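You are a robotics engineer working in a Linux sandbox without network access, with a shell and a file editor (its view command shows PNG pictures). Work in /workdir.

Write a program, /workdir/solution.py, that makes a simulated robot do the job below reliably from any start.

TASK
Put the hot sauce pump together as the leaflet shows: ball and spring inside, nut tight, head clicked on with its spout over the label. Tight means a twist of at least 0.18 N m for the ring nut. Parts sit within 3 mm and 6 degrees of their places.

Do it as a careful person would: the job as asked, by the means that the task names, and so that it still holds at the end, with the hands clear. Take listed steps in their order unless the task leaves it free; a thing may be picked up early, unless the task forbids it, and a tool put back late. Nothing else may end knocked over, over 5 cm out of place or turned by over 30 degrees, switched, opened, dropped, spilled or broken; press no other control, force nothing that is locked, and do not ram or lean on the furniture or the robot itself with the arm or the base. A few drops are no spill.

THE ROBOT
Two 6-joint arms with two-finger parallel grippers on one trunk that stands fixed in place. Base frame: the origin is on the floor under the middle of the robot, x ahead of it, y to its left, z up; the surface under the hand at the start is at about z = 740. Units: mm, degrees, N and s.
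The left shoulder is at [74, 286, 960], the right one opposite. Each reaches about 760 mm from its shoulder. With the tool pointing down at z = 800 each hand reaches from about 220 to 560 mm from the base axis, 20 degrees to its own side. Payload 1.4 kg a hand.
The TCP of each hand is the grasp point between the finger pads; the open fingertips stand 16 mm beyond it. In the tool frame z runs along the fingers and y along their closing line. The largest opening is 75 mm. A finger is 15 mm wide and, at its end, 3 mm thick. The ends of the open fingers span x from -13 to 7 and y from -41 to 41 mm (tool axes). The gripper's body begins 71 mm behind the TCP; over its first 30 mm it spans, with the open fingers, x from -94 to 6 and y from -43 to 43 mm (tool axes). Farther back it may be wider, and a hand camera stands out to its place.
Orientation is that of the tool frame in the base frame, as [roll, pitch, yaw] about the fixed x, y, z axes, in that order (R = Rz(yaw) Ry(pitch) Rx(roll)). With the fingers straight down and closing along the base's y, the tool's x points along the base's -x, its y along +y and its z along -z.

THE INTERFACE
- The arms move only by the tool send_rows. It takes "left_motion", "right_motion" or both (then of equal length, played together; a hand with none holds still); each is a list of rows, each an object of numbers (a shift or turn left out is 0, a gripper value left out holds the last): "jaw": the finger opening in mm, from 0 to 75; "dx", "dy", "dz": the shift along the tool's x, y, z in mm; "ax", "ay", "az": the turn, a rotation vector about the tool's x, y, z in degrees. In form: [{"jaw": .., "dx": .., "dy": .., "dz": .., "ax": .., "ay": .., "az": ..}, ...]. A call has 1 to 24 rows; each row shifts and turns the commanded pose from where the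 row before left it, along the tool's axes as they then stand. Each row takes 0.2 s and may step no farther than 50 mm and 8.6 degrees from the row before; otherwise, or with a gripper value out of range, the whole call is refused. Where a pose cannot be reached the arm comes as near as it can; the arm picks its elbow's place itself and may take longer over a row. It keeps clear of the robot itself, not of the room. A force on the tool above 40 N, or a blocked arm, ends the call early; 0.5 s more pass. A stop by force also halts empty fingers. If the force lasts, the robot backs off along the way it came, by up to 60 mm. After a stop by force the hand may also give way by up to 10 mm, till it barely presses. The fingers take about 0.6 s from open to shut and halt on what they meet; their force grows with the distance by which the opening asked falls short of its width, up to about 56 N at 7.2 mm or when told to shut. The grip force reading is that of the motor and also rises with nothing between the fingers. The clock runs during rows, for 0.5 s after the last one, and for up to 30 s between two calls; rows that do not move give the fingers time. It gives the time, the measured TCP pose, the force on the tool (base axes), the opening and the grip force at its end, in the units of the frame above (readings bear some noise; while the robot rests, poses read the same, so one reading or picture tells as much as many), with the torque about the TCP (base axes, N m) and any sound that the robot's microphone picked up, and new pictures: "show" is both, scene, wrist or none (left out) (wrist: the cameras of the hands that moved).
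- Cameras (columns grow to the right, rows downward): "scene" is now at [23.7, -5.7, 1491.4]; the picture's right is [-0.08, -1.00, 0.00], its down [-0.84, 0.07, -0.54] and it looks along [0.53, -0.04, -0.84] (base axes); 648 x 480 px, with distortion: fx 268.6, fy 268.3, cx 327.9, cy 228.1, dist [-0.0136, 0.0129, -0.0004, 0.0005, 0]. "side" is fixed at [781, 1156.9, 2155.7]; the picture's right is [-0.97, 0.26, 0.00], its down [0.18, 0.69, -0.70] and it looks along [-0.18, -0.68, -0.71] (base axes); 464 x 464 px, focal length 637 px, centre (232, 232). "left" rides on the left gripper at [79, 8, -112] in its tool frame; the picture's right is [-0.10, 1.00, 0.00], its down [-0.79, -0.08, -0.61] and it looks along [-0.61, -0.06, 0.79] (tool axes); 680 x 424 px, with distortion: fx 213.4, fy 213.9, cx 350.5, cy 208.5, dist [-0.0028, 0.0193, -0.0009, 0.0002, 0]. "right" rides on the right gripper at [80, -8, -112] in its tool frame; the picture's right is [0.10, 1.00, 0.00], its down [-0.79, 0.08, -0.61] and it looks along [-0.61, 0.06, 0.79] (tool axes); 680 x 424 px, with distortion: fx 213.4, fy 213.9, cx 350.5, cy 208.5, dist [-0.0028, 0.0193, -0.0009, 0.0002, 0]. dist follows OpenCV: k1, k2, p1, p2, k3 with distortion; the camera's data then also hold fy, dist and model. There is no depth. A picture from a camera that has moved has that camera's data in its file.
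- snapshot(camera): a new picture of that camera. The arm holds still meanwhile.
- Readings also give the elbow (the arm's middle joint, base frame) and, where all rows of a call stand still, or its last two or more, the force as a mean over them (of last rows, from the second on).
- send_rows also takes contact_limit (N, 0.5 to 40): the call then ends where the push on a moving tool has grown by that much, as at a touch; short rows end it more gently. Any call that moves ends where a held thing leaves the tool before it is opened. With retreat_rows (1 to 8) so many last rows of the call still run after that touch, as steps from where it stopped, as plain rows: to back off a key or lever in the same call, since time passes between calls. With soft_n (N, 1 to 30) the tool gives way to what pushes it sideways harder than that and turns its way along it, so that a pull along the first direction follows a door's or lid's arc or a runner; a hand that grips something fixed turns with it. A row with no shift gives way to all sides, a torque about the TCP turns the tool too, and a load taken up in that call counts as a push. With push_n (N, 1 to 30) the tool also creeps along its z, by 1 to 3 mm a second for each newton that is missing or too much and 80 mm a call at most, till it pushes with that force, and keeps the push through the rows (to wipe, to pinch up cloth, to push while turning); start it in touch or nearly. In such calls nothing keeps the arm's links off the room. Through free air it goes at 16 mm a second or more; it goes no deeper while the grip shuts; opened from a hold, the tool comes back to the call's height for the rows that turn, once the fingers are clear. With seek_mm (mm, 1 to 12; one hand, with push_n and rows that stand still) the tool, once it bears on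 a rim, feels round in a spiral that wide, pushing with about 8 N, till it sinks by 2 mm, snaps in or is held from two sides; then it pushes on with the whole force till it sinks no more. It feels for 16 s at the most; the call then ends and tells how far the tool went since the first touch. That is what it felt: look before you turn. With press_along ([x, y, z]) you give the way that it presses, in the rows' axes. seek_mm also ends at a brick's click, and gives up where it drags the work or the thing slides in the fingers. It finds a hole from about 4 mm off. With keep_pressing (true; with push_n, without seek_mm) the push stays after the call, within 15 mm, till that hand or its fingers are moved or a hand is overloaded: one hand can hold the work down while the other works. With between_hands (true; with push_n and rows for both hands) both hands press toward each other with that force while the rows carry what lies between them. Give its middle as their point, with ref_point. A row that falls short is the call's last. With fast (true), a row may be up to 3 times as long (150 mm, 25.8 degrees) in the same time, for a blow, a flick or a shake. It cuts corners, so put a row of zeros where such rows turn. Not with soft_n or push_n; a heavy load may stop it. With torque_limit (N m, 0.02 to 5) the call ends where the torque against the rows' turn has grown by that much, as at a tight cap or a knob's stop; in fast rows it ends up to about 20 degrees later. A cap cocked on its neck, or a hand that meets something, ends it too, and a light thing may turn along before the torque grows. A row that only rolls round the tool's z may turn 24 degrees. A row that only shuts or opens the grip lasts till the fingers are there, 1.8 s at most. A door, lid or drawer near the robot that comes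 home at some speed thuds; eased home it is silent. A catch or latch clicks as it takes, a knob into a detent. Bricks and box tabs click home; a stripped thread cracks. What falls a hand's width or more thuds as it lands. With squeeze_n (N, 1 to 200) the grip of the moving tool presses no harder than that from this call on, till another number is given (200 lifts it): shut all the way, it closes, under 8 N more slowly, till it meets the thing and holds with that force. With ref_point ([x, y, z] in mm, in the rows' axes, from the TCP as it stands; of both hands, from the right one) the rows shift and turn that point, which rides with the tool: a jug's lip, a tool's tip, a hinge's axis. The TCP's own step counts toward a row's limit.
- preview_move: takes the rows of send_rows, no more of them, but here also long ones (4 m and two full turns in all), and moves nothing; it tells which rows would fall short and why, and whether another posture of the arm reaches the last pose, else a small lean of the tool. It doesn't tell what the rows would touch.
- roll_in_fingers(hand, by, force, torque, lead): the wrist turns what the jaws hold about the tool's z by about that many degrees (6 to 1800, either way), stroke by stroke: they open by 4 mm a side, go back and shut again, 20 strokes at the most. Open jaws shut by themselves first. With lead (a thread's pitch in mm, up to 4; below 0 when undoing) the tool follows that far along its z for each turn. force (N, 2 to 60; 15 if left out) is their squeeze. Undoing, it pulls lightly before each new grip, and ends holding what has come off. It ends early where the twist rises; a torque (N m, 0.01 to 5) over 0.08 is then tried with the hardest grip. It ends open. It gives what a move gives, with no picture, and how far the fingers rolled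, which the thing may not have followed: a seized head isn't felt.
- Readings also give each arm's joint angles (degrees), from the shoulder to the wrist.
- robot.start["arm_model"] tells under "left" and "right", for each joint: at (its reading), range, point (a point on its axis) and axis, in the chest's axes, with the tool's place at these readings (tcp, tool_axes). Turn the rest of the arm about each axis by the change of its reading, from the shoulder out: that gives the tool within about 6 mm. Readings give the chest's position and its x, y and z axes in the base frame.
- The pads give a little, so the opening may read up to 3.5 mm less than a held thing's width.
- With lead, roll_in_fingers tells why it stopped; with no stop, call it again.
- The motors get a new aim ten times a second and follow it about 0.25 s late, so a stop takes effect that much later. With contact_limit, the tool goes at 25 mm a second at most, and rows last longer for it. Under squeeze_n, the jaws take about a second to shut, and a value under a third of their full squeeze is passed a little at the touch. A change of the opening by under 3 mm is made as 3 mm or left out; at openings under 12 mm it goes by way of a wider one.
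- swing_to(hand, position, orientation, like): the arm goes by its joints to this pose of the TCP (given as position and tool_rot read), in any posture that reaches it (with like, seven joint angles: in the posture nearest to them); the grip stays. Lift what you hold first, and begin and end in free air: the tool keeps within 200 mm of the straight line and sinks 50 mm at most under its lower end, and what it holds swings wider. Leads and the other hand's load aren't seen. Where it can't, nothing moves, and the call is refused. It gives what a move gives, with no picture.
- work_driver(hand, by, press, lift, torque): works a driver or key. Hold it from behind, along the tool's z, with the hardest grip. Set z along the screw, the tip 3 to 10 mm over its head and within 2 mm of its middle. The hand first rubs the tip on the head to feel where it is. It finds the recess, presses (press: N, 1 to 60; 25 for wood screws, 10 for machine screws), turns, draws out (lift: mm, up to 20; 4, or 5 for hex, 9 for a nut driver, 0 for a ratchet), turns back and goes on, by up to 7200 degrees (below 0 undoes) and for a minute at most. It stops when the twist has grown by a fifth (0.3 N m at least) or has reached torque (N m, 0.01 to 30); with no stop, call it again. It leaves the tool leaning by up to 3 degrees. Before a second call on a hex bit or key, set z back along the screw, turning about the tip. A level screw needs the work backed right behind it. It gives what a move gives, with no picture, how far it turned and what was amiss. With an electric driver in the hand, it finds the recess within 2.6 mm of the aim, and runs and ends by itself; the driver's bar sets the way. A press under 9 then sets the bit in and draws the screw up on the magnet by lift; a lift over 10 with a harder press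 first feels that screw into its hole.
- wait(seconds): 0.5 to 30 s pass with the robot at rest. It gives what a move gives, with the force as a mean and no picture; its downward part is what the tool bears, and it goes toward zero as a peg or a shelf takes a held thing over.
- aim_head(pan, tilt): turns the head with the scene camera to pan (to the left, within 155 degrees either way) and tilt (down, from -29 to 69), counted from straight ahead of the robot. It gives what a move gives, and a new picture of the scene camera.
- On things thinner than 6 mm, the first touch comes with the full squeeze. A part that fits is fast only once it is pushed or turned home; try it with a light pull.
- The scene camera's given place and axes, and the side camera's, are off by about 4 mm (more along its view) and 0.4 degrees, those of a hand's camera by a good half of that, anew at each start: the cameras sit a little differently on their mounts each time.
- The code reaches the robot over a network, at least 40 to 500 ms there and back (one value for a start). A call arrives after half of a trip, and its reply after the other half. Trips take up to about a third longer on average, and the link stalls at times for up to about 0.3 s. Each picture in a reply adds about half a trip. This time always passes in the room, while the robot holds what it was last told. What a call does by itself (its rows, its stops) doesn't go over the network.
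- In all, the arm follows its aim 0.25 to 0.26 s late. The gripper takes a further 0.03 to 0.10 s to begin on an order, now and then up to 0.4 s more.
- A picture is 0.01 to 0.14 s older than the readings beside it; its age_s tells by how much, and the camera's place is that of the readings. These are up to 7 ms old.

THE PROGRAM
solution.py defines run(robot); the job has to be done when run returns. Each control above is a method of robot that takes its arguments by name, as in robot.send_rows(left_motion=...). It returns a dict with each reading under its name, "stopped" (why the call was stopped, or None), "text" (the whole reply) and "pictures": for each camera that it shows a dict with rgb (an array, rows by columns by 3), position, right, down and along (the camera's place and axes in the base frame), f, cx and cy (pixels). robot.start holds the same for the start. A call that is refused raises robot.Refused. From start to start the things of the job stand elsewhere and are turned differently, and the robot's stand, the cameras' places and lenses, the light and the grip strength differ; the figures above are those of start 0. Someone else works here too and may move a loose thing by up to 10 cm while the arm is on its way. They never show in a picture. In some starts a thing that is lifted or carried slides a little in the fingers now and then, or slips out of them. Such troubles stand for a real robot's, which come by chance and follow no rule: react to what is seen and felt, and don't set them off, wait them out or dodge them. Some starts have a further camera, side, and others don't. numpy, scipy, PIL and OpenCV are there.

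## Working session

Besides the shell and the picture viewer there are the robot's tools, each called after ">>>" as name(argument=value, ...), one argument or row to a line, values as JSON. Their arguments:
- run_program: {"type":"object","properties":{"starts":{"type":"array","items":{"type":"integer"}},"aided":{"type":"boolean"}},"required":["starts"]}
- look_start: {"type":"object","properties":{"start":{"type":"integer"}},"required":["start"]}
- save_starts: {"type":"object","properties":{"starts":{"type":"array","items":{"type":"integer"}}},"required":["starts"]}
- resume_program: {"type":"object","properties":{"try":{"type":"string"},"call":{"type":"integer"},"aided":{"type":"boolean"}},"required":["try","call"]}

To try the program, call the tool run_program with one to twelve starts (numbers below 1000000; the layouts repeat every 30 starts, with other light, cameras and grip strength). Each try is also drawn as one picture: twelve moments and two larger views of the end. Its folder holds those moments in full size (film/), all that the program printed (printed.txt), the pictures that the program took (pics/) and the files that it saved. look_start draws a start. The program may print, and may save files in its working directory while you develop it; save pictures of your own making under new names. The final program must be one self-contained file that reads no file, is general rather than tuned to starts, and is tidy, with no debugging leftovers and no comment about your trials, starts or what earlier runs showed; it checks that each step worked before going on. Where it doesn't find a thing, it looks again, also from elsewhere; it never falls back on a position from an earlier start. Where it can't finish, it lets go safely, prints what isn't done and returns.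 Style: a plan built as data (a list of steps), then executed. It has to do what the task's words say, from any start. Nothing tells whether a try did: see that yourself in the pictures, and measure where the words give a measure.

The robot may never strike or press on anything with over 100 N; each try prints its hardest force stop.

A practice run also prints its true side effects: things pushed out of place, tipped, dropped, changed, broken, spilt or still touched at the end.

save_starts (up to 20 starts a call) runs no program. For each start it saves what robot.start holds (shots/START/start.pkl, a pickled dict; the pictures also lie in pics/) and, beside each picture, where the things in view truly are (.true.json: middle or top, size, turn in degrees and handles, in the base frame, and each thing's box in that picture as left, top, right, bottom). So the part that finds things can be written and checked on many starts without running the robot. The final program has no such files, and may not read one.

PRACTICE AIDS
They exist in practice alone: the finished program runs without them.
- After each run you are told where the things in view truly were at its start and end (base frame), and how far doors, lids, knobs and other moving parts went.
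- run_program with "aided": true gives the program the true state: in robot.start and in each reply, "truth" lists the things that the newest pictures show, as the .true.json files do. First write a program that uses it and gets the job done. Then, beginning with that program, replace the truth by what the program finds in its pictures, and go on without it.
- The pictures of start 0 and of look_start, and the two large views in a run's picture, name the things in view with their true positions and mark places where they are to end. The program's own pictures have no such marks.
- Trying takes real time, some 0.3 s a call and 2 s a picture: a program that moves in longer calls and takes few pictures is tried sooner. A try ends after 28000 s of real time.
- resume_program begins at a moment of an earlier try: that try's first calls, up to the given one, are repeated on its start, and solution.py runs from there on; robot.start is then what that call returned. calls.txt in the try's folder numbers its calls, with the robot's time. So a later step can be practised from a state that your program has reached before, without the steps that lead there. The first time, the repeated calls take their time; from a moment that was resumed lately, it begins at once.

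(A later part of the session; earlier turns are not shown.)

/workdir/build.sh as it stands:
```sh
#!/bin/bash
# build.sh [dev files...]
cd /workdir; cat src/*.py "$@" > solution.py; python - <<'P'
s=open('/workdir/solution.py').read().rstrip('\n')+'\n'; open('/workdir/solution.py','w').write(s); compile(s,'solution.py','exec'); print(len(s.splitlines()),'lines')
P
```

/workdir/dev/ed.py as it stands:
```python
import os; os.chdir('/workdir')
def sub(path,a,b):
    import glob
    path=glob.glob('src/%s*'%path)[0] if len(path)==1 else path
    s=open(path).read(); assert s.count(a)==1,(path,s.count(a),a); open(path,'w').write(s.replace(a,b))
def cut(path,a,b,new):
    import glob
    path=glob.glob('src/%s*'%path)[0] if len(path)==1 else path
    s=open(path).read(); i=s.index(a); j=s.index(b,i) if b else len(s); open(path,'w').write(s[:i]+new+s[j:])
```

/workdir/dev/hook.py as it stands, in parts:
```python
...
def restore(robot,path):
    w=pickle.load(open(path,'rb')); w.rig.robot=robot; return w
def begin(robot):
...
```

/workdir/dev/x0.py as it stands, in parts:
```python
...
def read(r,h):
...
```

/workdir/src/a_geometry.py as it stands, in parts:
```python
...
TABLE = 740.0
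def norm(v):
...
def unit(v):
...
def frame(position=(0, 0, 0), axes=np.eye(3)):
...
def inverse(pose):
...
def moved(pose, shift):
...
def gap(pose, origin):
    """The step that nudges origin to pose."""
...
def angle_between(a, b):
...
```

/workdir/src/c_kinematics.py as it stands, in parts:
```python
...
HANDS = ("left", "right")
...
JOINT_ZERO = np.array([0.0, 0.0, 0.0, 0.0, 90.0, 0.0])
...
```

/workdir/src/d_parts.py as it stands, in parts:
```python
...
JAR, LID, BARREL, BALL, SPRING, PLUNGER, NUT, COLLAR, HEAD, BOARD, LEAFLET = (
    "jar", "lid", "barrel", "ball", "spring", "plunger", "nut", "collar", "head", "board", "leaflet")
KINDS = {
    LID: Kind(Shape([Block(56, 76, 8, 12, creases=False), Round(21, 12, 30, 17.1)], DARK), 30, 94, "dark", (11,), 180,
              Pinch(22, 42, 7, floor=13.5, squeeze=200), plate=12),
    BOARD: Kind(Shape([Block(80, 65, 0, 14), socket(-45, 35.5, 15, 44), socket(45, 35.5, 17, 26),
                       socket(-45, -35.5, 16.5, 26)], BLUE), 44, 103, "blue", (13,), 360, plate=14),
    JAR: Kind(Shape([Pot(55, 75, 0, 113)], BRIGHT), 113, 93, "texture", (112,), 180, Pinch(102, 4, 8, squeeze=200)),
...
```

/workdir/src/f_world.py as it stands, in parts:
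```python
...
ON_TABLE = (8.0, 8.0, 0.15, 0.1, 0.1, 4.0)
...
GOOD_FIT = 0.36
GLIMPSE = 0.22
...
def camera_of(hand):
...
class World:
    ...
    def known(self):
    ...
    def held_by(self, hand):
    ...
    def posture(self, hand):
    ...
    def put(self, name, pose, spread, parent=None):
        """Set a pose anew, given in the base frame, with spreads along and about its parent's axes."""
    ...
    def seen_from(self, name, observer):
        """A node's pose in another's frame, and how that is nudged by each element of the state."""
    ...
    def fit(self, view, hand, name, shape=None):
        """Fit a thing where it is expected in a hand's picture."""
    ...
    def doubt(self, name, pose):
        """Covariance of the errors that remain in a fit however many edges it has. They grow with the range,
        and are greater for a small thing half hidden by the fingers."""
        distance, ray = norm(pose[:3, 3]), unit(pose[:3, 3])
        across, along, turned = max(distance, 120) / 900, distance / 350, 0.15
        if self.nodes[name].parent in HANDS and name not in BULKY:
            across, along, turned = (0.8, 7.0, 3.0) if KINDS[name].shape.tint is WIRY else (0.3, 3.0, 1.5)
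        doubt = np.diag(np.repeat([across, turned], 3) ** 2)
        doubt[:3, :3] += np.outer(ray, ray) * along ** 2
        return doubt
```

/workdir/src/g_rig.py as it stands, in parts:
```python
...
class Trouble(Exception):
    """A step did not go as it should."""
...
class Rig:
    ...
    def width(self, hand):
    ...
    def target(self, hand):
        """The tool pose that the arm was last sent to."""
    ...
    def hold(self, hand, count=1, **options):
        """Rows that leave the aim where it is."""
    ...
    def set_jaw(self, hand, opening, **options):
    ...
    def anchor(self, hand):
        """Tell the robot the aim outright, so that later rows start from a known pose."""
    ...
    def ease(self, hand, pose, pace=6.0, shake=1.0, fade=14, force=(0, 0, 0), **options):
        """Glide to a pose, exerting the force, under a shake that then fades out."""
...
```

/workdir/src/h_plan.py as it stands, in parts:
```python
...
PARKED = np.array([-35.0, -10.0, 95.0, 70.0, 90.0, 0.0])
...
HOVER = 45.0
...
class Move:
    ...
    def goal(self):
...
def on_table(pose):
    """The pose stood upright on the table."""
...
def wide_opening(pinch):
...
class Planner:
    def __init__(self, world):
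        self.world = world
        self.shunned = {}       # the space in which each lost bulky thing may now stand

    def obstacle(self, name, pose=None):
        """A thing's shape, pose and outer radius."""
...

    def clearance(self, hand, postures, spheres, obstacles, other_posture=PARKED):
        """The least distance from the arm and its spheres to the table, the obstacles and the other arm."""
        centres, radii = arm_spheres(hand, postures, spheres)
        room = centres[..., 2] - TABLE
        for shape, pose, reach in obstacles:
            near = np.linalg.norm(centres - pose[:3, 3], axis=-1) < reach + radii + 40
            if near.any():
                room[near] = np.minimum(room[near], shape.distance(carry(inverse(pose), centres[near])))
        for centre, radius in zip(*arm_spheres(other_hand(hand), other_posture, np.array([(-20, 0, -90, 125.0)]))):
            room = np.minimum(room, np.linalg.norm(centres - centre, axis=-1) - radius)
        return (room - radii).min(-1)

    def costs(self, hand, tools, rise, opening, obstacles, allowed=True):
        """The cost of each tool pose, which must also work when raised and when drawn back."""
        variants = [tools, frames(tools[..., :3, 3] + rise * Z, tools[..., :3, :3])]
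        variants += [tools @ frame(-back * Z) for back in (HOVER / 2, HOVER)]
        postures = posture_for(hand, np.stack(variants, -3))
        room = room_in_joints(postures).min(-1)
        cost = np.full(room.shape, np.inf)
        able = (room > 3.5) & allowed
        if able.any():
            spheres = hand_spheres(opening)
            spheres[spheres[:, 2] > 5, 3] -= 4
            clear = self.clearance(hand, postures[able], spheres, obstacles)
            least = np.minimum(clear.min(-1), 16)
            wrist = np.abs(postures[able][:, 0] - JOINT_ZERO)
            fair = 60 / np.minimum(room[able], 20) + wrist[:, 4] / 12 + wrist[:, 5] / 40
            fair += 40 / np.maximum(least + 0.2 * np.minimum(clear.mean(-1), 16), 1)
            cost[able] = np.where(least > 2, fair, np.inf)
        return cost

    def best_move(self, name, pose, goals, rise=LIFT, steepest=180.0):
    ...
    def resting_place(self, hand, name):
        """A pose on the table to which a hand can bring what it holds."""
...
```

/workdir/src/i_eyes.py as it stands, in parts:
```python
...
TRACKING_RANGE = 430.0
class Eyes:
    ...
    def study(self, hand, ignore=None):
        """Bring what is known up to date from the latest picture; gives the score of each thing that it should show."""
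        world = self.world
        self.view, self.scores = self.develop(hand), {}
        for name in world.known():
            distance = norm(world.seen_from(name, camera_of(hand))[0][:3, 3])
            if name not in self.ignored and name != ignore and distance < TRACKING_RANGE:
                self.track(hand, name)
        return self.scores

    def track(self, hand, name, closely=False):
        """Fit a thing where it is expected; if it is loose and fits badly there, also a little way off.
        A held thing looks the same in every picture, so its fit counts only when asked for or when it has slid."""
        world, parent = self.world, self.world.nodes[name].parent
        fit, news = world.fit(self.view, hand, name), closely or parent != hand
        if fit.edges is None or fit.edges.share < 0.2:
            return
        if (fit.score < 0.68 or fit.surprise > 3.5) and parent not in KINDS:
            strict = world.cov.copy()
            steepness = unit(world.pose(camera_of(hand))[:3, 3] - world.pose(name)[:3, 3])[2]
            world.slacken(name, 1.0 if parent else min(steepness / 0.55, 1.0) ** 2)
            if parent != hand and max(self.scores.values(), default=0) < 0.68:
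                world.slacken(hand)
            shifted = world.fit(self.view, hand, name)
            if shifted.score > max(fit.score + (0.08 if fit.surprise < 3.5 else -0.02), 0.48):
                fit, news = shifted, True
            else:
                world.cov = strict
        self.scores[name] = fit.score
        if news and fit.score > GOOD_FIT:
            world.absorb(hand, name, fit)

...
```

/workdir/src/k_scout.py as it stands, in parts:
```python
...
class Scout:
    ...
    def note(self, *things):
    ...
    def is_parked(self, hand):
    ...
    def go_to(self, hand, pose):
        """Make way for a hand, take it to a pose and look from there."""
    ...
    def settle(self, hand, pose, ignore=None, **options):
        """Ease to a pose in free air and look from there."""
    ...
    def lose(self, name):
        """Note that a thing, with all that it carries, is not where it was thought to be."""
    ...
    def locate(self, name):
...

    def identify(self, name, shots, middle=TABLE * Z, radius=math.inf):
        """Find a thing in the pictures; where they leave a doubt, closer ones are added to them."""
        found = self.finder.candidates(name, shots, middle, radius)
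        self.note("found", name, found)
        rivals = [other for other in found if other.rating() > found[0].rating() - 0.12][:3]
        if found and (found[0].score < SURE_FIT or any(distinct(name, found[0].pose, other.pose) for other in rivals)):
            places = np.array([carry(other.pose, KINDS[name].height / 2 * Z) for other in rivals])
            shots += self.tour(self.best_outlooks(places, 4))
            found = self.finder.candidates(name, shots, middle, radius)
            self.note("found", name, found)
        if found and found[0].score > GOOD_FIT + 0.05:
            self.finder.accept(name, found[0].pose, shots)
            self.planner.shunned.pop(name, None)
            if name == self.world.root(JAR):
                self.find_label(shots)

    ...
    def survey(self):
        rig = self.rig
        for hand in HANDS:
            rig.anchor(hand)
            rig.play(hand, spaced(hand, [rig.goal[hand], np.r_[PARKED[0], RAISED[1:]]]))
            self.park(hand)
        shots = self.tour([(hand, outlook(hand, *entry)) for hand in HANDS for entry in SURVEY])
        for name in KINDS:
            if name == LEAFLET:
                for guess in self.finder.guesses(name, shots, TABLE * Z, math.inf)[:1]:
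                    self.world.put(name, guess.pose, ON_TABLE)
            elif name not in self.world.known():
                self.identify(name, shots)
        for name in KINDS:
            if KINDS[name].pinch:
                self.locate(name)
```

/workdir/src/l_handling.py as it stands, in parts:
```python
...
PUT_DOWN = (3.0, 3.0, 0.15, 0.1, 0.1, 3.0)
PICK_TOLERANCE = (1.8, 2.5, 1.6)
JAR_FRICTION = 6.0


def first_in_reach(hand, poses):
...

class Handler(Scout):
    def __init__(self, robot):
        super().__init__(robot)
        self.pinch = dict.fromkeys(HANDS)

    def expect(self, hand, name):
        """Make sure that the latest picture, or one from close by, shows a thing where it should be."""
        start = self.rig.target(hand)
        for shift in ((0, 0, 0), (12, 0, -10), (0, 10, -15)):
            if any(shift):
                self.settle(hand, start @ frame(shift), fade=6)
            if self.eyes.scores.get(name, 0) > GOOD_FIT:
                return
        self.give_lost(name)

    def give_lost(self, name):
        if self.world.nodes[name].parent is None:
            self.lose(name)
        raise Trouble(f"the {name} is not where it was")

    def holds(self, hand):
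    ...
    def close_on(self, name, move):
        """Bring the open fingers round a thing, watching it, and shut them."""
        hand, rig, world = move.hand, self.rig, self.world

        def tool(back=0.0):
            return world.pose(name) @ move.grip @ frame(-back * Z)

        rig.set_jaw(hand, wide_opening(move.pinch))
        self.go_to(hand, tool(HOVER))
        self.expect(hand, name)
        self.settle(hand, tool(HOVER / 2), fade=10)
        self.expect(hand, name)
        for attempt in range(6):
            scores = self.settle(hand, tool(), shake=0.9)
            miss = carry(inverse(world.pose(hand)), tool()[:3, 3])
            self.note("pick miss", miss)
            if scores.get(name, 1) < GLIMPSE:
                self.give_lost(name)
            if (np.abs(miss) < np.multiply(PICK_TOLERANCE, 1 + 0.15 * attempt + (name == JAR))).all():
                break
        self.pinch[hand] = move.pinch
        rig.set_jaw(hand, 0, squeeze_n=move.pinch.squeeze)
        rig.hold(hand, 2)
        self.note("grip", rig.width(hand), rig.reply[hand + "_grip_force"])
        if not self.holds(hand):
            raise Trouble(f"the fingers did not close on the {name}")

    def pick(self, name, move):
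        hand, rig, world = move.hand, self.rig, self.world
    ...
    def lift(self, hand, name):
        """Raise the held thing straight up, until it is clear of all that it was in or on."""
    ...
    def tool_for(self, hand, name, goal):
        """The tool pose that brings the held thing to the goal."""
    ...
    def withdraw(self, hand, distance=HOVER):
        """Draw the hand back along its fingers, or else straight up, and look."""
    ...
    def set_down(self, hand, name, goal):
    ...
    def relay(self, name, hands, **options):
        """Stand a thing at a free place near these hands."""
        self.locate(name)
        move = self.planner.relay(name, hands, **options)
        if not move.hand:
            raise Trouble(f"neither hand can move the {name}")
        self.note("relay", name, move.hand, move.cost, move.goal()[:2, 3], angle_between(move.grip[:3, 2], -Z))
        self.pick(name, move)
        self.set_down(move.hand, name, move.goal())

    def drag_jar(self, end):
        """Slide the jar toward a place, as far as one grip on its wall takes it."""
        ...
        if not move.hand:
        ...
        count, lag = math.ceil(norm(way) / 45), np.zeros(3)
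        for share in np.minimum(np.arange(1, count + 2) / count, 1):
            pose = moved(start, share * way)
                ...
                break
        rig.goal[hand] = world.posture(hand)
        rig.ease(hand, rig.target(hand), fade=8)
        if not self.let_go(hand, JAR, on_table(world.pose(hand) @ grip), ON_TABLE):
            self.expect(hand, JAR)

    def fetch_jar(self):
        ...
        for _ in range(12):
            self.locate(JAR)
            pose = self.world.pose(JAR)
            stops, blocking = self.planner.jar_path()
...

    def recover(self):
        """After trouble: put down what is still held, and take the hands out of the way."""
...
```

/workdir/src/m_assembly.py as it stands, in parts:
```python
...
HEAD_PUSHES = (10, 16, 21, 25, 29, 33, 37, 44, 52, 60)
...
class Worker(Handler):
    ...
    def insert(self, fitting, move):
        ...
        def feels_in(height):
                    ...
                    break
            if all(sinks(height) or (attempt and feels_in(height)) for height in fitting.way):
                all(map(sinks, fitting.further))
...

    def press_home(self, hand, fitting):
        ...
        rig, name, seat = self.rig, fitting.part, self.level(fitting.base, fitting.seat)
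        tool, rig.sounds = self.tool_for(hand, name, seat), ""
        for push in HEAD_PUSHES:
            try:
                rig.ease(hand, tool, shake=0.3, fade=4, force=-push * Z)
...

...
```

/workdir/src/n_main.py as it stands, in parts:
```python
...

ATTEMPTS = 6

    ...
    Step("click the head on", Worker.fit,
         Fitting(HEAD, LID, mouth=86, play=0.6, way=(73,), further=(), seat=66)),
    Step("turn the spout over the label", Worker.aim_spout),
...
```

View /workdir/v/a.png

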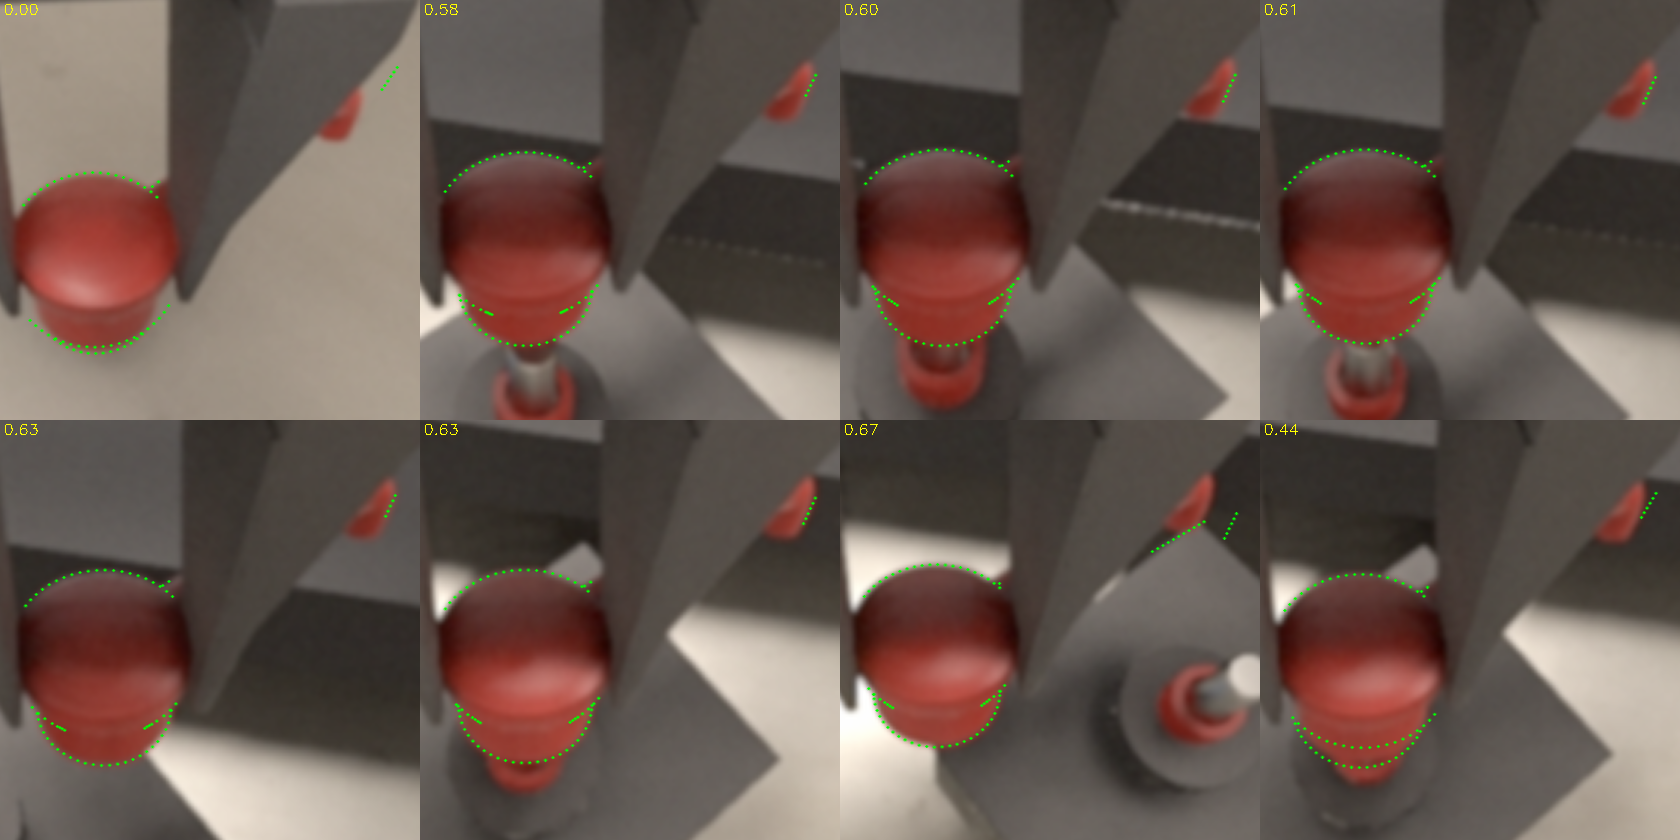

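```bash
cd /workdir; cat > dev/e4.py <<'E'
exec(open('/workdir/dev/ed.py').read())
# --- eyes
sub('i',"""            distance = norm(world.seen_from(name, camera_of(hand))[0][:3, 3])
            if name not in self.ignored and name != ignore and distance < TRACKING_RANGE:
                self.track(hand, name)
""","""            eye = inverse(world.seen_from(name, camera_of(hand))[0])[:3, 3]
            edge_on = name == JAR and eye[2] < KINDS[JAR].height + 20
            if name not in self.ignored and name != ignore and norm(eye) < TRACKING_RANGE and not edge_on:
                self.track(hand, name)
""")
sub('i',"""            if shifted.score > max(fit.score + (0.08 if fit.surprise < 3.5 else -0.02), 0.48):
""","""            turned = norm(gap(shifted.pose, world.seen_from(name, camera_of(hand))[0])[3:]) if parent == hand else 0.0
            if shifted.score > max(fit.score + (0.08 if fit.surprise < 3.5 else -0.02), np.interp(turned, (3, 12), (0.48, 0.62))):
""")
# --- world
sub('f',"""max(distance, 120) / 900, distance / 350, 0.15""","""max(distance, 120) / 900, distance / (25 if name == BALL else 80 if name == HEAD else 350), 0.15""")
# --- planner
sub('h',"""        self.shunned = {}       # the space in which each lost bulky thing may now stand
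""","""        self.shunned = {}       # the space in which each lost bulky thing may now stand
        self.failed = []        # the hands and tool poses of the grips that were tried in vain since the last good one
""")
sub('h',"obstacles, other_posture=PARKED):","obstacles, other_posture=PARKED, floor=TABLE):")
sub('h',"room = centres[..., 2] - TABLE","room = centres[..., 2] - floor")
cut('h',"            clear = self.clearance(hand, postures[able], spheres, obstacles)","        return cost\n","""            above = self.clearance(hand, postures[able][:, 0], spheres, [])
            clear = np.minimum(self.clearance(hand, postures[able], spheres, obstacles, floor=-math.inf), 16)
            wrist = np.abs(postures[able][:, 0] - JOINT_ZERO)
            fair = 60 / np.minimum(room[able], 20) + wrist[:, 4] / 12 + wrist[:, 5] / 40 + 20 / np.clip(above, 1, 16)
            fair += 40 / np.maximum(clear.min(-1) + 0.2 * clear.mean(-1), 1)
            cost[able] = np.where(np.minimum(clear.min(-1), above) > 2, fair, np.inf)
        for tried_hand, tried in self.failed:
            cost += 5 * (tried_hand == hand) * (np.linalg.norm((tools - tried) * (1, 1, 1, 0.012), axis=(-2, -1)) < 0.5)
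""")
# --- scout
sub('k',"""    def identify(self""","""    def locate_all(self):
        \"\"\"Find whatever is missing, so that nothing gets put on it or pushed into it.\"\"\"
        for name, kind in KINDS.items():
            if kind.pinch:
                self.locate(name)

    def identify(self""")
sub('k',"""        for name in KINDS:
            if KINDS[name].pinch:
                self.locate(name)
""","""        self.locate_all()
""")
# --- handling
sub('l',"""PICK_TOLERANCE =""","""DRAGGED = (15.0, 15.0, 0.15, 0.1, 0.1, 6.0)
PICK_TOLERANCE =""")
sub('l',"""JAR_FRICTION = 6.0
""","""JAR_FRICTION = 6.0
LOW_VIEW = 33.0         # with the tool leaning more than this, its camera sees things nearly edge on
""")
sub('l',"""class Handler(Scout):""","""def raised(hand, pose):
    return first_in_reach(hand, [moved(pose, rise * Z) for rise in (80, 65, 50, 30, 0)])


class Handler(Scout):""")
cut('l',"        for shift in ((0, 0, 0)","        self.give_lost(name)\n\n    def give_lost","""        others = [start @ frame((12, 0, -10)), raised(hand, start @ frame((0, 10, -15)))]
        while self.eyes.scores.get(name, 0) <= GOOD_FIT:
            if not others:
                self.give_lost(name)
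            self.settle(hand, others.pop(0), fade=6)
""")
sub('l',"""        self.give_lost(name)

    def give_lost""","""
    def give_lost""")
cut('l',"        rig.set_jaw(hand, wide_opening(move.pinch))\n        self.go_to","        for attempt in range(6)","""        rig.set_jaw(hand, wide_opening(move.pinch))
        self.go_to(hand, raised(hand, tool(HOVER)) if angle_between(tool()[:3, 2], -Z) > LOW_VIEW else tool(HOVER))
        self.expect(hand, name)
        for back in (HOVER, HOVER / 2):
            if norm(gap(rig.target(hand), tool(back))[:3]) > 15 and self.settle(hand, tool(back), fade=10).get(name, 1) < GLIMPSE:
                self.give_lost(name)
        self.planner.failed.append((hand, tool()))
""")
sub('l',"""            raise Trouble(f"the fingers did not close on the {name}")
""","""            raise Trouble(f"the fingers did not close on the {name}")
        self.planner.failed.clear()
""")
sub('l',"""            if (np.abs(miss) < np.multiply(PICK_TOLERANCE, 1 + 0.15 * attempt + (name == JAR))).all():
                break
""","""            off = (np.abs(miss) / PICK_TOLERANCE).max() / (1 + 0.15 * attempt + (name == JAR))
            if off < 1:
                break
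        if off > 2:
            raise Trouble(f"the fingers do not get round the {name}")
""")
sub('l',"""        self.locate(name)
        move = self.planner.relay""","""        move = self.planner.relay""")
cut('l',"        for share in np.minimum(np.arange(1, count + 2)","        rig.goal[hand] = world.posture(hand)","""        for step in range(1, count + 2):
            pose = moved(start, min(step / count, 1) * way)
            try:
                rig.ease(hand, pose, pace=5, shake=0.6, fade=2, force=JAR_FRICTION * unit(way) + 0.2 * lag)
            except Trouble:
                rig.anchor(hand)
                break
            behind = gap(pose, world.pose(hand))[:3]
            self.note("dragged", gap(pose, world.pose(hand)), lag, rig.reply[hand + "_wrist_force"])
            lag += behind
            if (step == count and norm(behind) < 15) or norm(behind) > 45 or norm(lag) > 80 or not self.holds(hand):
                break
        world.put(JAR, on_table(world.pose(hand) @ grip), DRAGGED)
""")
sub('l',"on_table(world.pose(hand) @ grip), ON_TABLE):","on_table(world.pose(hand) @ grip), DRAGGED):")
sub('l',"            self.locate(JAR)\n","            self.locate_all()\n")
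cut('l',"    def recover(self)",None,'''    def put_back(self, hand, name):
        """Try to stand what a hand holds at a free place; tells whether it is out of the hand and known."""
        for _ in range(2):
            if self.world.held_by(hand) and self.holds(hand):
                try:
                    self.rig.anchor(hand)
                    self.lift(hand, name)
                    self.set_down(hand, name, self.planner.resting_place(hand, name))
                    return True
                except Trouble as trouble:
                    print(f"putting the {name} back: {trouble}")
        return False

    def recover(self):
        """After trouble: put down what is still held, and take the hands out of the way."""
        for hand in HANDS:
            self.rig.hold(hand)
            if not self.put_back(hand, self.world.held_by(hand)) and not self.is_parked(hand):
                if self.world.held_by(hand):
                    self.lose(self.world.held_by(hand))
                if self.pinch[hand]:
                    self.rig.set_jaw(hand, max(wide_opening(self.pinch[hand]), self.rig.width(hand) + 8))
                self.pinch[hand] = None
                self.withdraw(hand)
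                self.rig.anchor(hand)
''')
# --- assembly
sub('m',"""            self.locate(name)
            move = direct""","""            self.locate_all()
            move = direct""")
sub('m',"(attempt and feels_in(height))","((attempt or name == HEAD) and feels_in(height))")
sub('m',"""        tool, rig.sounds = self.tool_for(hand, name, seat), ""
        for push in HEAD_PUSHES:
""","""        tool = self.tool_for(hand, name, seat)
        for push in HEAD_PUSHES:
""")
sub('m',"""        self.pick(name, move)
        try:
""","""        self.pick(name, move)
        self.rig.sounds = ""
        try:
""")
sub('n',"way=(73,), further=(), seat=66))","way=(73,), further=(), seat=66, steepest=10))")
sub('n',"ATTEMPTS = 6","ATTEMPTS = 10")
E
python dev/e4.py && ./build.sh dev/hook.py dev/d1.py; sed -n 1,75p src/l_handling.py; cat dev/pall.sh; ls dev
```

```text
2542 lines
# --------------------------------------------------------------------------- taking, carrying and putting down

IN_HAND = (0.8, 0.25, 0.8, 0.6, 1.5, 1.0)
PUT_DOWN = (3.0, 3.0, 0.15, 0.1, 0.1, 3.0)
DRAGGED = (15.0, 15.0, 0.15, 0.1, 0.1, 6.0)
PICK_TOLERANCE = (1.8, 2.5, 1.6)
JAR_FRICTION = 6.0
LOW_VIEW = 33.0         # with the tool leaning more than this, its camera sees things nearly edge on


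def first_in_reach(hand, poses):
    return next((pose for pose in poses if room_in_joints(posture_for(hand, pose)) > 0), poses[-1])


def raised(hand, pose):
    return first_in_reach(hand, [moved(pose, rise * Z) for rise in (80, 65, 50, 30, 0)])


class Handler(Scout):
    def __init__(self, robot):
        super().__init__(robot)
        self.pinch = dict.fromkeys(HANDS)

    def expect(self, hand, name):
        """Make sure that the latest picture, or one from close by, shows a thing where it should be."""
        start = self.rig.target(hand)
        others = [start @ frame((12, 0, -10)), raised(hand, start @ frame((0, 10, -15)))]
        while self.eyes.scores.get(name, 0) <= GOOD_FIT:
            if not others:
                self.give_lost(name)
            self.settle(hand, others.pop(0), fade=6)

    def give_lost(self, name):
        if self.world.nodes[name].parent is None:
            self.lose(name)
        raise Trouble(f"the {name} is not where it was")

    def holds(self, hand):
        pinch = self.pinch[hand]
        return pinch is not None and max(pinch.width - 5, 0.4 * pinch.width) < self.rig.width(hand) < pinch.width + 3.5

    def close_on(self, name, move):
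        """Bring the open fingers round a thing, watching it, and shut them."""
        hand, rig, world = move.hand, self.rig, self.world

        def tool(back=0.0):
            return world.pose(name) @ move.grip @ frame(-back * Z)

        rig.set_jaw(hand, wide_opening(move.pinch))
        self.go_to(hand, raised(hand, tool(HOVER)) if angle_between(tool()[:3, 2], -Z) > LOW_VIEW else tool(HOVER))
        self.expect(hand, name)
        for back in (HOVER, HOVER / 2):
            if norm(gap(rig.target(hand), tool(back))[:3]) > 15 and self.settle(hand, tool(back), fade=10).get(name, 1) < GLIMPSE:
                self.give_lost(name)
        self.planner.failed.append((hand, tool()))
        for attempt in range(6):
            scores = self.settle(hand, tool(), shake=0.9)
            miss = carry(inverse(world.pose(hand)), tool()[:3, 3])
            self.note("pick miss", miss)
            if scores.get(name, 1) < GLIMPSE:
                self.give_lost(name)
            off = (np.abs(miss) / PICK_TOLERANCE).max() / (1 + 0.15 * attempt + (name == JAR))
            if off < 1:
                break
        if off > 2:
            raise Trouble(f"the fingers do not get round the {name}")
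        self.pinch[hand] = move.pinch
        rig.set_jaw(hand, 0, squeeze_n=move.pinch.squeeze)
        rig.hold(hand, 2)
        self.note("grip", rig.width(hand), rig.reply[hand + "_grip_force"])
        if not self.holds(hand):
            raise Trouble(f"the fingers did not close on the {name}")
        self.planner.failed.clear()

    def pick(self, name, move):
export OMP_NUM_THREADS=1 OPENBLAS_NUM_THREADS=1; timeout 550 python /workdir/dev/pl.py "$@" 2>&1 | sed -E 's/\.0+[0-9]?\b//g; s/  */ /g; s/ right/ R/g; s/ left/ L/g' | grep -v '\] \[\]$' | awk '/== start/{printf "\n"} {printf "%s |",$0}' | sed -E 's/ fit [a-z]+ [LR] [0-9]+ [0-9]+;//g; s/jar path/P/g; s/\.[0-9]+//g' | cut -c1-700
ba.py
base.py
bl.py
bl2.py
bl3.py
cal0.py
cfg.py
cr.py
crops.py
cs.py
d1.py
d2.py
dims.py
dims2.py
ds.py
ds_ball.pkl
ds_barrel.pkl
ds_collar.pkl
ds_head.pkl
ds_nut.pkl
ds_plunger.pkl
ds_spring.pkl
e4.py
ed.py
err.pkl
errfit.py
fall.sh
fd.py
fingers.py
h1.py
hc.py
hc2.py
hc3.py
hd.py
hook.py
ih.py
jar1.py
kinfit.py
lg.sh
lib.py
m1.py
m2.py
meas.py
meas2.py
mos.py
ov.py
pall.sh
pd.py
pl.py
plot.py
q1.py
r.py
rp.py
s1.py
s2.py
sl.py
sm.sh
spr.py
stiff.py
sv.py
t1.py
top.py
tp.py
tr.py
tv.py
x0.py
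x1.py
x2.py
zo.py
```

```bash
cd /workdir; python - <<'E'
exec(open('/workdir/dev/ed.py').read())
sub('l',"""            if norm(gap(rig.target(hand), tool(back))[:3]) > 15 and self.settle(hand, tool(back), fade=10).get(name, 1) < GLIMPSE:
                self.give_lost(name)
""","""            if norm(gap(rig.target(hand), tool(back))[:3]) > 15:
                if self.settle(hand, tool(back), fade=10).get(name, 1) < GLIMPSE:
                    self.expect(hand, name)
                    self.settle(hand, tool(back), fade=10)
""")
sub('dev/hook.py',"w.rig.robot=robot; return w","w.rig.robot=robot; w.planner.__dict__.setdefault('failed',[]); return w")
E
./build.sh dev/hook.py dev/d1.py; cat dev/pl.py; (bash dev/pall.sh $(seq 0 14) > /tmp/p1.txt &) ; bash dev/pall.sh $(seq 15 29) > /tmp/p2.txt; sleep 15; cat /tmp/p1.txt /tmp/p2.txt
```

```text
2544 lines
exec(open('/workdir/dev/base.py').read())
import json,re
def layout(s):
    tr={}
    for f in glob.glob('/workdir/shots/%d/pics/*.true.json'%s):
        for t in json.load(open(f))['things']:
            if t['name'] in NAME: tr[NAME[t['name']]]=t
    return tr
class FakeRobot:
    Refused=Exception
    def __init__(s,st): s.start=st
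def tp(t,n):
    if not t['tilt'] or n in (BALL,LEAFLET): return tpose(t)
    k=KINDS[n]; return frame([*t['centre'][:2],740],turn(Z*t['yaw']))@frame((0,k.height/2,k.lying[0]),turn(k.lying[1]*X))
class Dry(Worker):
    def note(s,*a):
        if a[0] in ('relay','fit','jar path'): print('   ',*[np.round(x,0) if isinstance(x,(float,np.ndarray)) else x for x in a])
    def locate(s,n): pass
    def pick(s,n,m): pass
    def set_down(s,h,n,g): s.world.put(n,g,ON_TABLE)
    def drag_jar(s,end):
        m=s.planner.best_drag(end)
        if not m.hand: raise Trouble('no drag')
        print('    drag',m.hand,round(m.cost),m.grip[:2,3].round(),round(angle_between(m.grip[:3,2],-Z)),m.goal()[:2,3].round()); s.world.put(JAR,m.goal(),ON_TABLE)
    def fit(s,f):
        if f.part not in s.world.known(): return
        m=s.fetch(f); print('    fit',f.part,m.hand,round(m.cost),round(angle_between(m.grip[:3,2],-Z)),end=';')
        s.world.put(f.part,s.level(f.base,f.seat),SEATED,f.base)
for s in map(int,sys.argv[1:]):
    w=Dry(FakeRobot(pickle.load(open('/workdir/shots/%d/start.pkl'%s,'rb')))); t0=time.time()
    for n,t in layout(s).items(): w.world.put(n,tp(t,n),ON_TABLE)
    print('== start',s,w.world.pose(JAR)[:2,3])
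    try:
        w.fetch_jar()
        for st in PLAN:
            if st.fitting: w.fit(st.fitting)
    except Trouble as e: print('TROUBLE',e)
    print(' time %.0f'%(time.time()-t0))

== start 0 [456. -98.] | drag R 5 [ 12. -74.] 0 [306. -53.] | relay barrel R 39 [ 370. -210.] 38 | relay plunger R 39 [ 400. -240.] 45 | time 2 |
== start 1 [563. 145.] | P [[563, 145], [308, 55]] ['lid', 'nut'] | relay lid L 15 [370. 270.] 0 | P [[563, 145], [308, 55]] ['nut'] | relay nut R 16 [280. -90.] 0 | drag L 8 [-54. 47.] 15 [308. 55.] | relay head L 41 [370. 360.] 30 | time 5 |
== start 2 [568. 6.] | drag L 10 [-5. 74.] 30 [403. 231.] | relay ball R 34 [280. 30.] 0 | relay spring R 28 [280. 60.] 0 | relay plunger R 28 [280. 30.] 0 | relay nut R 35 [280. 60.] 0 | time 7 |
== start 3 [ 403. -108.] | drag R 5 [-54. -45.] 0 [313. -48.] | relay spring R 36 [ 370. -210.] 30 | time 2 |
== start 4 [ 346. -123.] | relay barrel L 42 [250. 0.] 38 | relay head L 38 [250. 60.] 0 | time 3 |
== start 5 [409. -84.] | drag R 5 [ 12. -74.] 0 [319. -54.] | relay lid R 48 [370. 180.] 38 | time 2 |
== start 6 [538. -7.] | P [[538, -7], [298, -7], [298, -52]] ['plunger'] | relay plunger R 13 [ 370. -360.] 0 | drag R 9 [ 3. -74.] 15 [298. -7.] | relay nut R 41 [ 370. -330.] 30 | time 3 |
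== start 7 [633. -53.] | P [[633, -53], [633, -23], [288, -23]] ['barrel', 'ball'] | relay barrel R 13 [ 340. -180.] 0 | P [[633, -53], [633, -23], [288, -23]] ['ball'] | relay ball L 20 [340. 150.] 0 | drag L 13 [ -3. -74.] 55 [633. -23.] | drag L 22 [ 54. -36.] 45 [288. -23.] | relay lid L 44 [400. 330.] 45 | relay nut R 42 [ 370. -420.] 38 | time 5 |
== start 8 [ 437. -117.] | drag R 7 [ -9. -74.] 0 [302. -87.] | relay collar R 55 [ 400. -240.] 45 | relay head L 49 [ 370. -270.] 50 | time 4 |
== start 9 [ 505. -163.] | P [[505, -163], [505, 47], [310, 47]] ['lid'] | relay lid L 16 [370. 240.] 0 | drag R 12 [54. 10.] 30 [505. 47.] | drag L 8 [ 18. -74.] 15 [310. 47.] | time 4 |
== start 10 [554. -85.] | P [[554, -85], [299, -55]] ['collar', 'plunger', 'spring'] | relay collar R 19 [280. 90.] 0 | P [[554, -85], [299, -55]] ['plunger', 'spring'] | relay plunger R 53 [ 310. -380.] 105 | P [[554, -85], [299, -55]] ['spring'] | relay spring R 13 [ 340. -210.] 0 | drag R 11 [25. 74.] 15 [299. -55.] | relay plunger R 45 [ 340. -450.] 60 | relay head L 43 [370. 180.] 20 | time 8 |
== start 11 [ 489. -141.] | P [[489, -141], [294, -66]] ['collar', 'barrel'] | relay collar R 20 [ 370. -270.] 0 | P [[489, -141], [294, -66]] ['barrel'] | relay barrel L 15 [310. 120.] 10 | drag R 8 [-35. 74.] 15 [294. -66.] | relay spring R 34 [ 370. -390.] 30 | time 5 |
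== start 12 [470. -50.] | P [[470, -50], [305, -50]] ['spring'] | relay spring R 48 [ 340. -430.] 90 | drag R 6 [ 12. -74.] 0 [305. -50.] | relay spring R 46 [ 400. -450.] 50 | relay plunger R 39 [370. 180.] 38 | relay nut R 43 [ 340. -450.] 30 | time 7 |
== start 13 [ 477. -133.] | P [[477, -133], [312, -58]] ['lid'] | relay lid L 18 [370. 180.] 0 | drag R 7 [54. 45.] 0 [312. -58.] | relay head L 44 [400. 270.] 30 | time 4 |
== start 14 [472. -49.] | drag R 6 [ 12. -74.] 0 [307. -64.] | relay spring R 46 [ 370. -420.] 50 | relay nut R 44 [370. 180.] 38 | time 2 |

== start 15 [554. 117.] | P [[554, 117], [314, 57]] ['head'] | relay head L 14 [340. 240.] 0 | drag L 6 [ 54. -47.] 15 [314. 57.] | time 3 |
== start 16 [545. -61.] | P [[545, -61], [320, 44]] ['lid', 'spring'] | relay lid L 17 [370. 300.] 0 | P [[545, -61], [320, 44]] ['spring'] | relay spring L 33 [250. -90.] 40 | drag R 6 [ 25. -74.] 15 [320. 44.] | time 3 |
== start 17 [511. -22.] | P [[511, -22], [301, 68]] ['head'] | relay head R 14 [ 280. -120.] 0 | drag R 9 [-54. 11.] 15 [301. 68.] | time 4 |
== start 18 [ 471. -140.] | P [[471, -140], [306, -50]] ['spring'] | relay spring L 16 [340. 120.] 0 | drag R 7 [ -9. -74.] 0 [306. -50.] | relay lid L 46 [370. 360.] 30 | relay barrel R 38 [ 370. -180.] 38 | time 5 |
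== start 19 [462. -58.] | P [[462, -58], [297, 47]] ['collar'] | relay collar L 20 [370. 210.] 0 | drag L 8 [-54. -47.] 15 [297. 47.] | relay nut R 42 [ 280. -150.] 30 | relay head L 41 [400. 240.] 38 | time 6 |
== start 20 [584. 60.] | P [[584, 60], [314, 45]] ['collar', 'barrel'] | relay collar L 21 [340. 210.] 0 | P [[584, 60], [314, 45]] ['barrel'] | relay barrel R 15 [ 310. -150.] 10 | drag L 8 [-54. 47.] 15 [314. 45.] | relay plunger R 37 [ 370. -210.] 30 | relay head L 43 [400. 300.] 38 | time 5 |
== start 21 [573. 64.] | P [[573, 64], [288, 64]] ['collar', 'barrel'] | relay collar L 18 [370. 240.] 0 | P [[573, 64], [288, 64]] ['barrel'] | relay barrel R 20 [ 370. -420.] 30 | drag L 13 [-35. 74.] 15 [288. 64.] | time 3 |
== start 22 [ 513. -154.] | P [[513, -154], [288, -64]] ['barrel'] | relay barrel R 13 [ 370. -330.] 0 | drag R 9 [-54. 26.] 15 [288. -64.] | relay collar R 49 [ 400. -270.] 38 | relay head R 41 [ 400. -270.] 38 | time 4 |
== start 23 [521. -1.] | P [[521, -1], [311, 44]] ['collar'] | relay collar R 19 [ 310. -120.] 0 | drag R 7 [ 25. -74.] 15 [311. 44.] | time 3 |
== start 24 [572. -94.] | P [[572, -94], [572, 41], [302, 41]] ['lid'] | relay lid L 16 [370. 330.] 0 | drag L 10 [-7. 74.] 45 [572. 41.] | drag L 13 [ 6. 74.] 30 [302. 56.] | relay plunger R 51 [ 310. -410.] 90 | relay plunger R 48 [ 310. -450.] 60 | time 6 |
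== start 25 [481. 117.] | drag L 6 [-9. 74.] 0 [301. 57.] | relay lid L 47 [370. 330.] 45 | relay spring L 45 [ 370. -210.] 55 | relay head L 37 [400. 270.] 30 | time 3 |
== start 26 [585. 15.] | P [[585, 15], [315, 45]] ['lid'] | relay lid L 17 [310. 240.] 0 | drag L 13 [54. 5.] 30 [315. 45.] | time 2 |
== start 27 [552. -27.] | P [[552, -27], [312, -57]] ['lid', 'collar'] | relay lid L 16 [340. 180.] 0 | P [[552, -27], [312, -57]] ['collar'] | relay collar L 20 [250. 60.] 0 | drag R 10 [-35. 74.] 15 [327. -57.] | time 4 |
== start 28 [ 520. -145.] | P [[520, -145], [310, 50]] ['lid'] | relay lid L 19 [370. 330.] 20 | drag R 8 [ -9. -74.] 0 [310. 50.] | time 2 |
== start 29 [719. -1.] | P [[719, -1], [719, 59], [299, 59]] ['lid', 'head', 'barrel', 'ball'] | relay lid L 22 [400. 330.] 30 | P [[719, -1], [719, 59], [299, 59]] ['head', 'barrel', 'ball'] | relay head L 20 [ 310. -180.] 20 | P [[719, -1], [719, 59], [299, 59]] ['barrel', 'ball'] | relay barrel L 15 [310. 210.] 10 | P [[719, -1], [719, 59], [299, 59]] ['ball'] | relay ball L 46 [ 340. -300.] 50 | drag L 18 [14. 74.] 65 [719. 59.] | drag L 26 [-7. 74.] 55 [404. 59.] | drag L 6 [-54. 1.] 0 [299. 59.] | time 5 |
```

>>> run_program(
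  starts=[89,69,54,44,38,50],
  aided=true,
)

```text
start 89: the program ran to its end; ended at 2081 s after 742 calls; force stops 0; side effects: none; picture: runs/029_start89/film.png
truly, at the start (base frame, mm): steel sauce jar middle [719.0, -1.0, 796.0], turned 6.0 degrees; pump lid middle [617.0, 185.0, 755.0], turned 2.0 degrees; pump barrel middle [480.0, 173.0, 792.0], turned 28.0 degrees; valve ball middle [713.0, 108.0, 747.0], turned -132.0 degrees; pump spring middle [439.0, -138.0, 760.0], turned 149.0 degrees; pump plunger middle [446.0, -226.0, 780.0], turned -24.0 degrees; portion collar middle [507.0, 229.0, 747.0], turned -32.0 degrees; ring nut middle [609.0, -277.0, 750.0], turned 68.0 degrees; spout head middle [371.0, 200.0, 754.0], turned -134.0 degrees; drying board middle [570.0, -130.0, 762.0], turned -90.0 degrees
truly, at the end (base frame, mm): steel sauce jar middle [300.0, 72.0, 796.0], turned 5.0 degrees; pump lid middle [300.0, 72.0, 860.0], turned 4.0 degrees; pump barrel middle [300.0, 72.0, 826.0], turned 0.0 degrees; pump plunger middle [300.0, 72.0, 885.0], turned -77.0 degrees; portion collar middle [300.0, 72.0, 889.0], turned -76.0 degrees; ring nut middle [300.0, 72.0, 871.0], turned 112.0 degrees; spout head middle [304.0, 29.0, 926.0], turned 5.0 degrees

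start 69: the program ran to its end; ended at 1359 s after 415 calls; force stops 0; side effects: none; picture: runs/029_start69/film.png
truly, at the start (base frame, mm): steel sauce jar middle [505.0, -163.0, 796.0], turned -100.0 degrees; pump lid middle [411.0, 2.0, 755.0], turned -81.0 degrees; pump barrel middle [360.0, -136.0, 792.0], turned 30.0 degrees; valve ball middle [436.0, -538.0, 747.0], turned -11.0 degrees; pump spring middle [337.0, -259.0, 760.0], turned -141.0 degrees; pump plunger middle [566.0, -375.0, 780.0], turned 18.0 degrees; portion collar middle [386.0, -103.0, 747.0], turned 105.0 degrees; ring nut middle [469.0, -484.0, 750.0], turned -170.0 degrees; spout head middle [614.0, 141.0, 754.0], turned 77.0 degrees; drying board middle [470.0, -330.0, 762.0], turned -90.0 degrees; pump leaflet middle [719.0, -160.0, 873.0], turned -88.0 degrees
truly, at the end (base frame, mm): steel sauce jar middle [308.0, -39.0, 796.0], turned -101.0 degrees; pump lid middle [308.0, -39.0, 860.0], turned 79.0 degrees; pump barrel middle [308.0, -38.0, 826.0], turned 49.0 degrees; pump spring middle [308.0, -37.0, 825.0], turned -99.0 degrees; pump plunger middle [308.0, -38.0, 885.0], turned 77.0 degrees; portion collar middle [308.0, -38.0, 889.0], turned 47.0 degrees; ring nut middle [308.0, -39.0, 871.0], turned -104.0 degrees; spout head middle [267.0, -28.0, 928.0], turned -102.0 degrees; drying board middle [470.0, -330.0, 762.0], turned -90.0 degrees; red tape gun middle [329.0, 759.0, 769.0], turned 10.0 degrees

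start 54: the program ran to its end; ended at 1802 s after 542 calls; force stops 0; side effects: none; picture: runs/029_start54/film.png
truly, at the start (base frame, mm): steel sauce jar middle [572.0, -94.0, 796.0], turned -19.0 degrees; pump lid middle [459.0, 95.0, 755.0], turned -85.0 degrees; pump barrel middle [347.0, -264.0, 806.0], turned 56.0 degrees; valve ball middle [337.0, -334.0, 747.0], turned 55.0 degrees; pump spring middle [578.0, -347.0, 760.0], turned -128.0 degrees; pump plunger middle [434.0, -356.0, 750.0], turned 15.0 degrees; portion collar middle [612.0, 213.0, 747.0], turned -19.0 degrees; ring nut middle [428.0, -421.0, 750.0], turned -85.0 degrees; spout head middle [465.0, 237.0, 754.0], turned 140.0 degrees; drying board middle [392.0, -204.0, 762.0], turned -99.0 degrees
truly, at the end (base frame, mm): steel sauce jar middle [316.0, 59.0, 796.0], turned -19.0 degrees; pump lid middle [316.0, 59.0, 860.0], turned 162.0 degrees; pump barrel middle [316.0, 59.0, 826.0], turned 93.0 degrees; pump spring middle [315.0, 58.0, 825.0], turned -75.0 degrees; pump plunger middle [316.0, 60.0, 885.0], turned 88.0 degrees; portion collar middle [316.0, 59.0, 889.0], turned -56.0 degrees; ring nut middle [316.0, 59.0, 871.0], turned -18.0 degrees; spout head middle [302.0, 19.0, 926.0], turned -19.0 degrees; drying board middle [392.0, -204.0, 762.0], turned -99.0 degrees

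start 44: the program ran to its end; ended at 1639 s after 484 calls; force stops 0; side effects: none; picture: runs/029_start44/film.png
truly, at the start (base frame, mm): steel sauce jar middle [472.0, -49.0, 796.0], turned -92.0 degrees; pump lid middle [345.0, 133.0, 755.0], turned -38.0 degrees; pump barrel middle [555.0, -391.0, 792.0], turned 29.0 degrees; valve ball middle [390.0, -399.0, 747.0], turned 135.0 degrees; pump spring middle [452.0, -353.0, 751.0], turned -5.0 degrees; pump plunger middle [380.0, -180.0, 780.0], turned 8.0 degrees; portion collar middle [386.0, 307.0, 747.0], turned -43.0 degrees; ring nut middle [610.0, -35.0, 750.0], turned 21.0 degrees; spout head middle [558.0, 275.0, 754.0], turned 8.0 degrees; drying board middle [473.0, -239.0, 762.0], turned -88.0 degrees
truly, at the end (base frame, mm): steel sauce jar middle [312.0, -68.0, 796.0], turned -93.0 degrees; pump lid middle [312.0, -68.0, 860.0], turned -93.0 degrees; portion collar middle [311.0, -67.0, 889.0], turned -94.0 degrees; ring nut middle [312.0, -68.0, 871.0], turned 4.0 degrees; spout head middle [267.0, -63.0, 924.0], turned -95.0 degrees; drying board middle [473.0, -239.0, 762.0], turned -88.0 degrees

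start 38: the program ran to its end; ended at 1310 s after 374 calls; force stops 0; side effects: none; picture: runs/029_start38/film.png
truly, at the start (base frame, mm): steel sauce jar middle [437.0, -117.0, 796.0], turned -90.0 degrees; pump lid middle [337.0, 84.0, 755.0], turned -110.0 degrees; pump barrel middle [527.0, -306.0, 792.0], turned 90.0 degrees; valve ball middle [558.0, -584.0, 747.0], turned -84.0 degrees; pump spring middle [410.0, -469.0, 760.0], turned 172.0 degrees; pump plunger middle [588.0, -277.0, 780.0], turned 151.0 degrees; portion collar middle [665.0, -15.0, 747.0], turned -173.0 degrees; ring nut middle [448.0, -231.0, 750.0], turned -95.0 degrees; spout head middle [633.0, 103.0, 754.0], turned -66.0 degrees; drying board middle [536.0, -402.0, 762.0], turned -85.0 degrees
truly, at the end (base frame, mm): steel sauce jar middle [302.0, -64.0, 796.0], turned -93.0 degrees; pump lid middle [302.0, -65.0, 860.0], turned -93.0 degrees; pump plunger middle [302.0, -65.0, 885.0], turned -163.0 degrees; portion collar middle [301.0, -64.0, 889.0], turned -120.0 degrees; ring nut middle [302.0, -65.0, 871.0], turned -67.0 degrees; spout head middle [259.0, -63.0, 926.0], turned -92.0 degrees; drying board middle [536.0, -402.0, 762.0], turned -85.0 degrees

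start 50: the program ran to its end; ended at 1411 s after 386 calls; force stops 0; side effects: none; picture: runs/029_start50/film.png
truly, at the start (base frame, mm): steel sauce jar middle [584.0, 60.0, 796.0], turned 46.0 degrees; pump lid middle [478.0, 280.0, 755.0], turned -78.0 degrees; pump barrel middle [417.0, -25.0, 792.0], turned -5.0 degrees; valve ball middle [401.0, -105.0, 747.0], turned 136.0 degrees; pump spring middle [423.0, -268.0, 760.0], turned 147.0 degrees; pump plunger middle [629.0, -195.0, 780.0], turned 26.0 degrees; portion collar middle [435.0, 102.0, 747.0], turned 42.0 degrees; ring nut middle [580.0, -340.0, 750.0], turned -124.0 degrees; spout head middle [695.0, 237.0, 754.0], turned 15.0 degrees; drying board middle [550.0, -160.0, 762.0], turned -113.0 degrees
truly, at the end (base frame, mm): steel sauce jar middle [324.0, 33.0, 796.0], turned 43.0 degrees; pump lid middle [324.0, 32.0, 860.0], turned -136.0 degrees; portion collar middle [324.0, 32.0, 889.0], turned -80.0 degrees; ring nut middle [324.0, 32.0, 871.0], turned -75.0 degrees; spout head middle [353.0, 2.0, 926.0], turned 43.0 degrees
```

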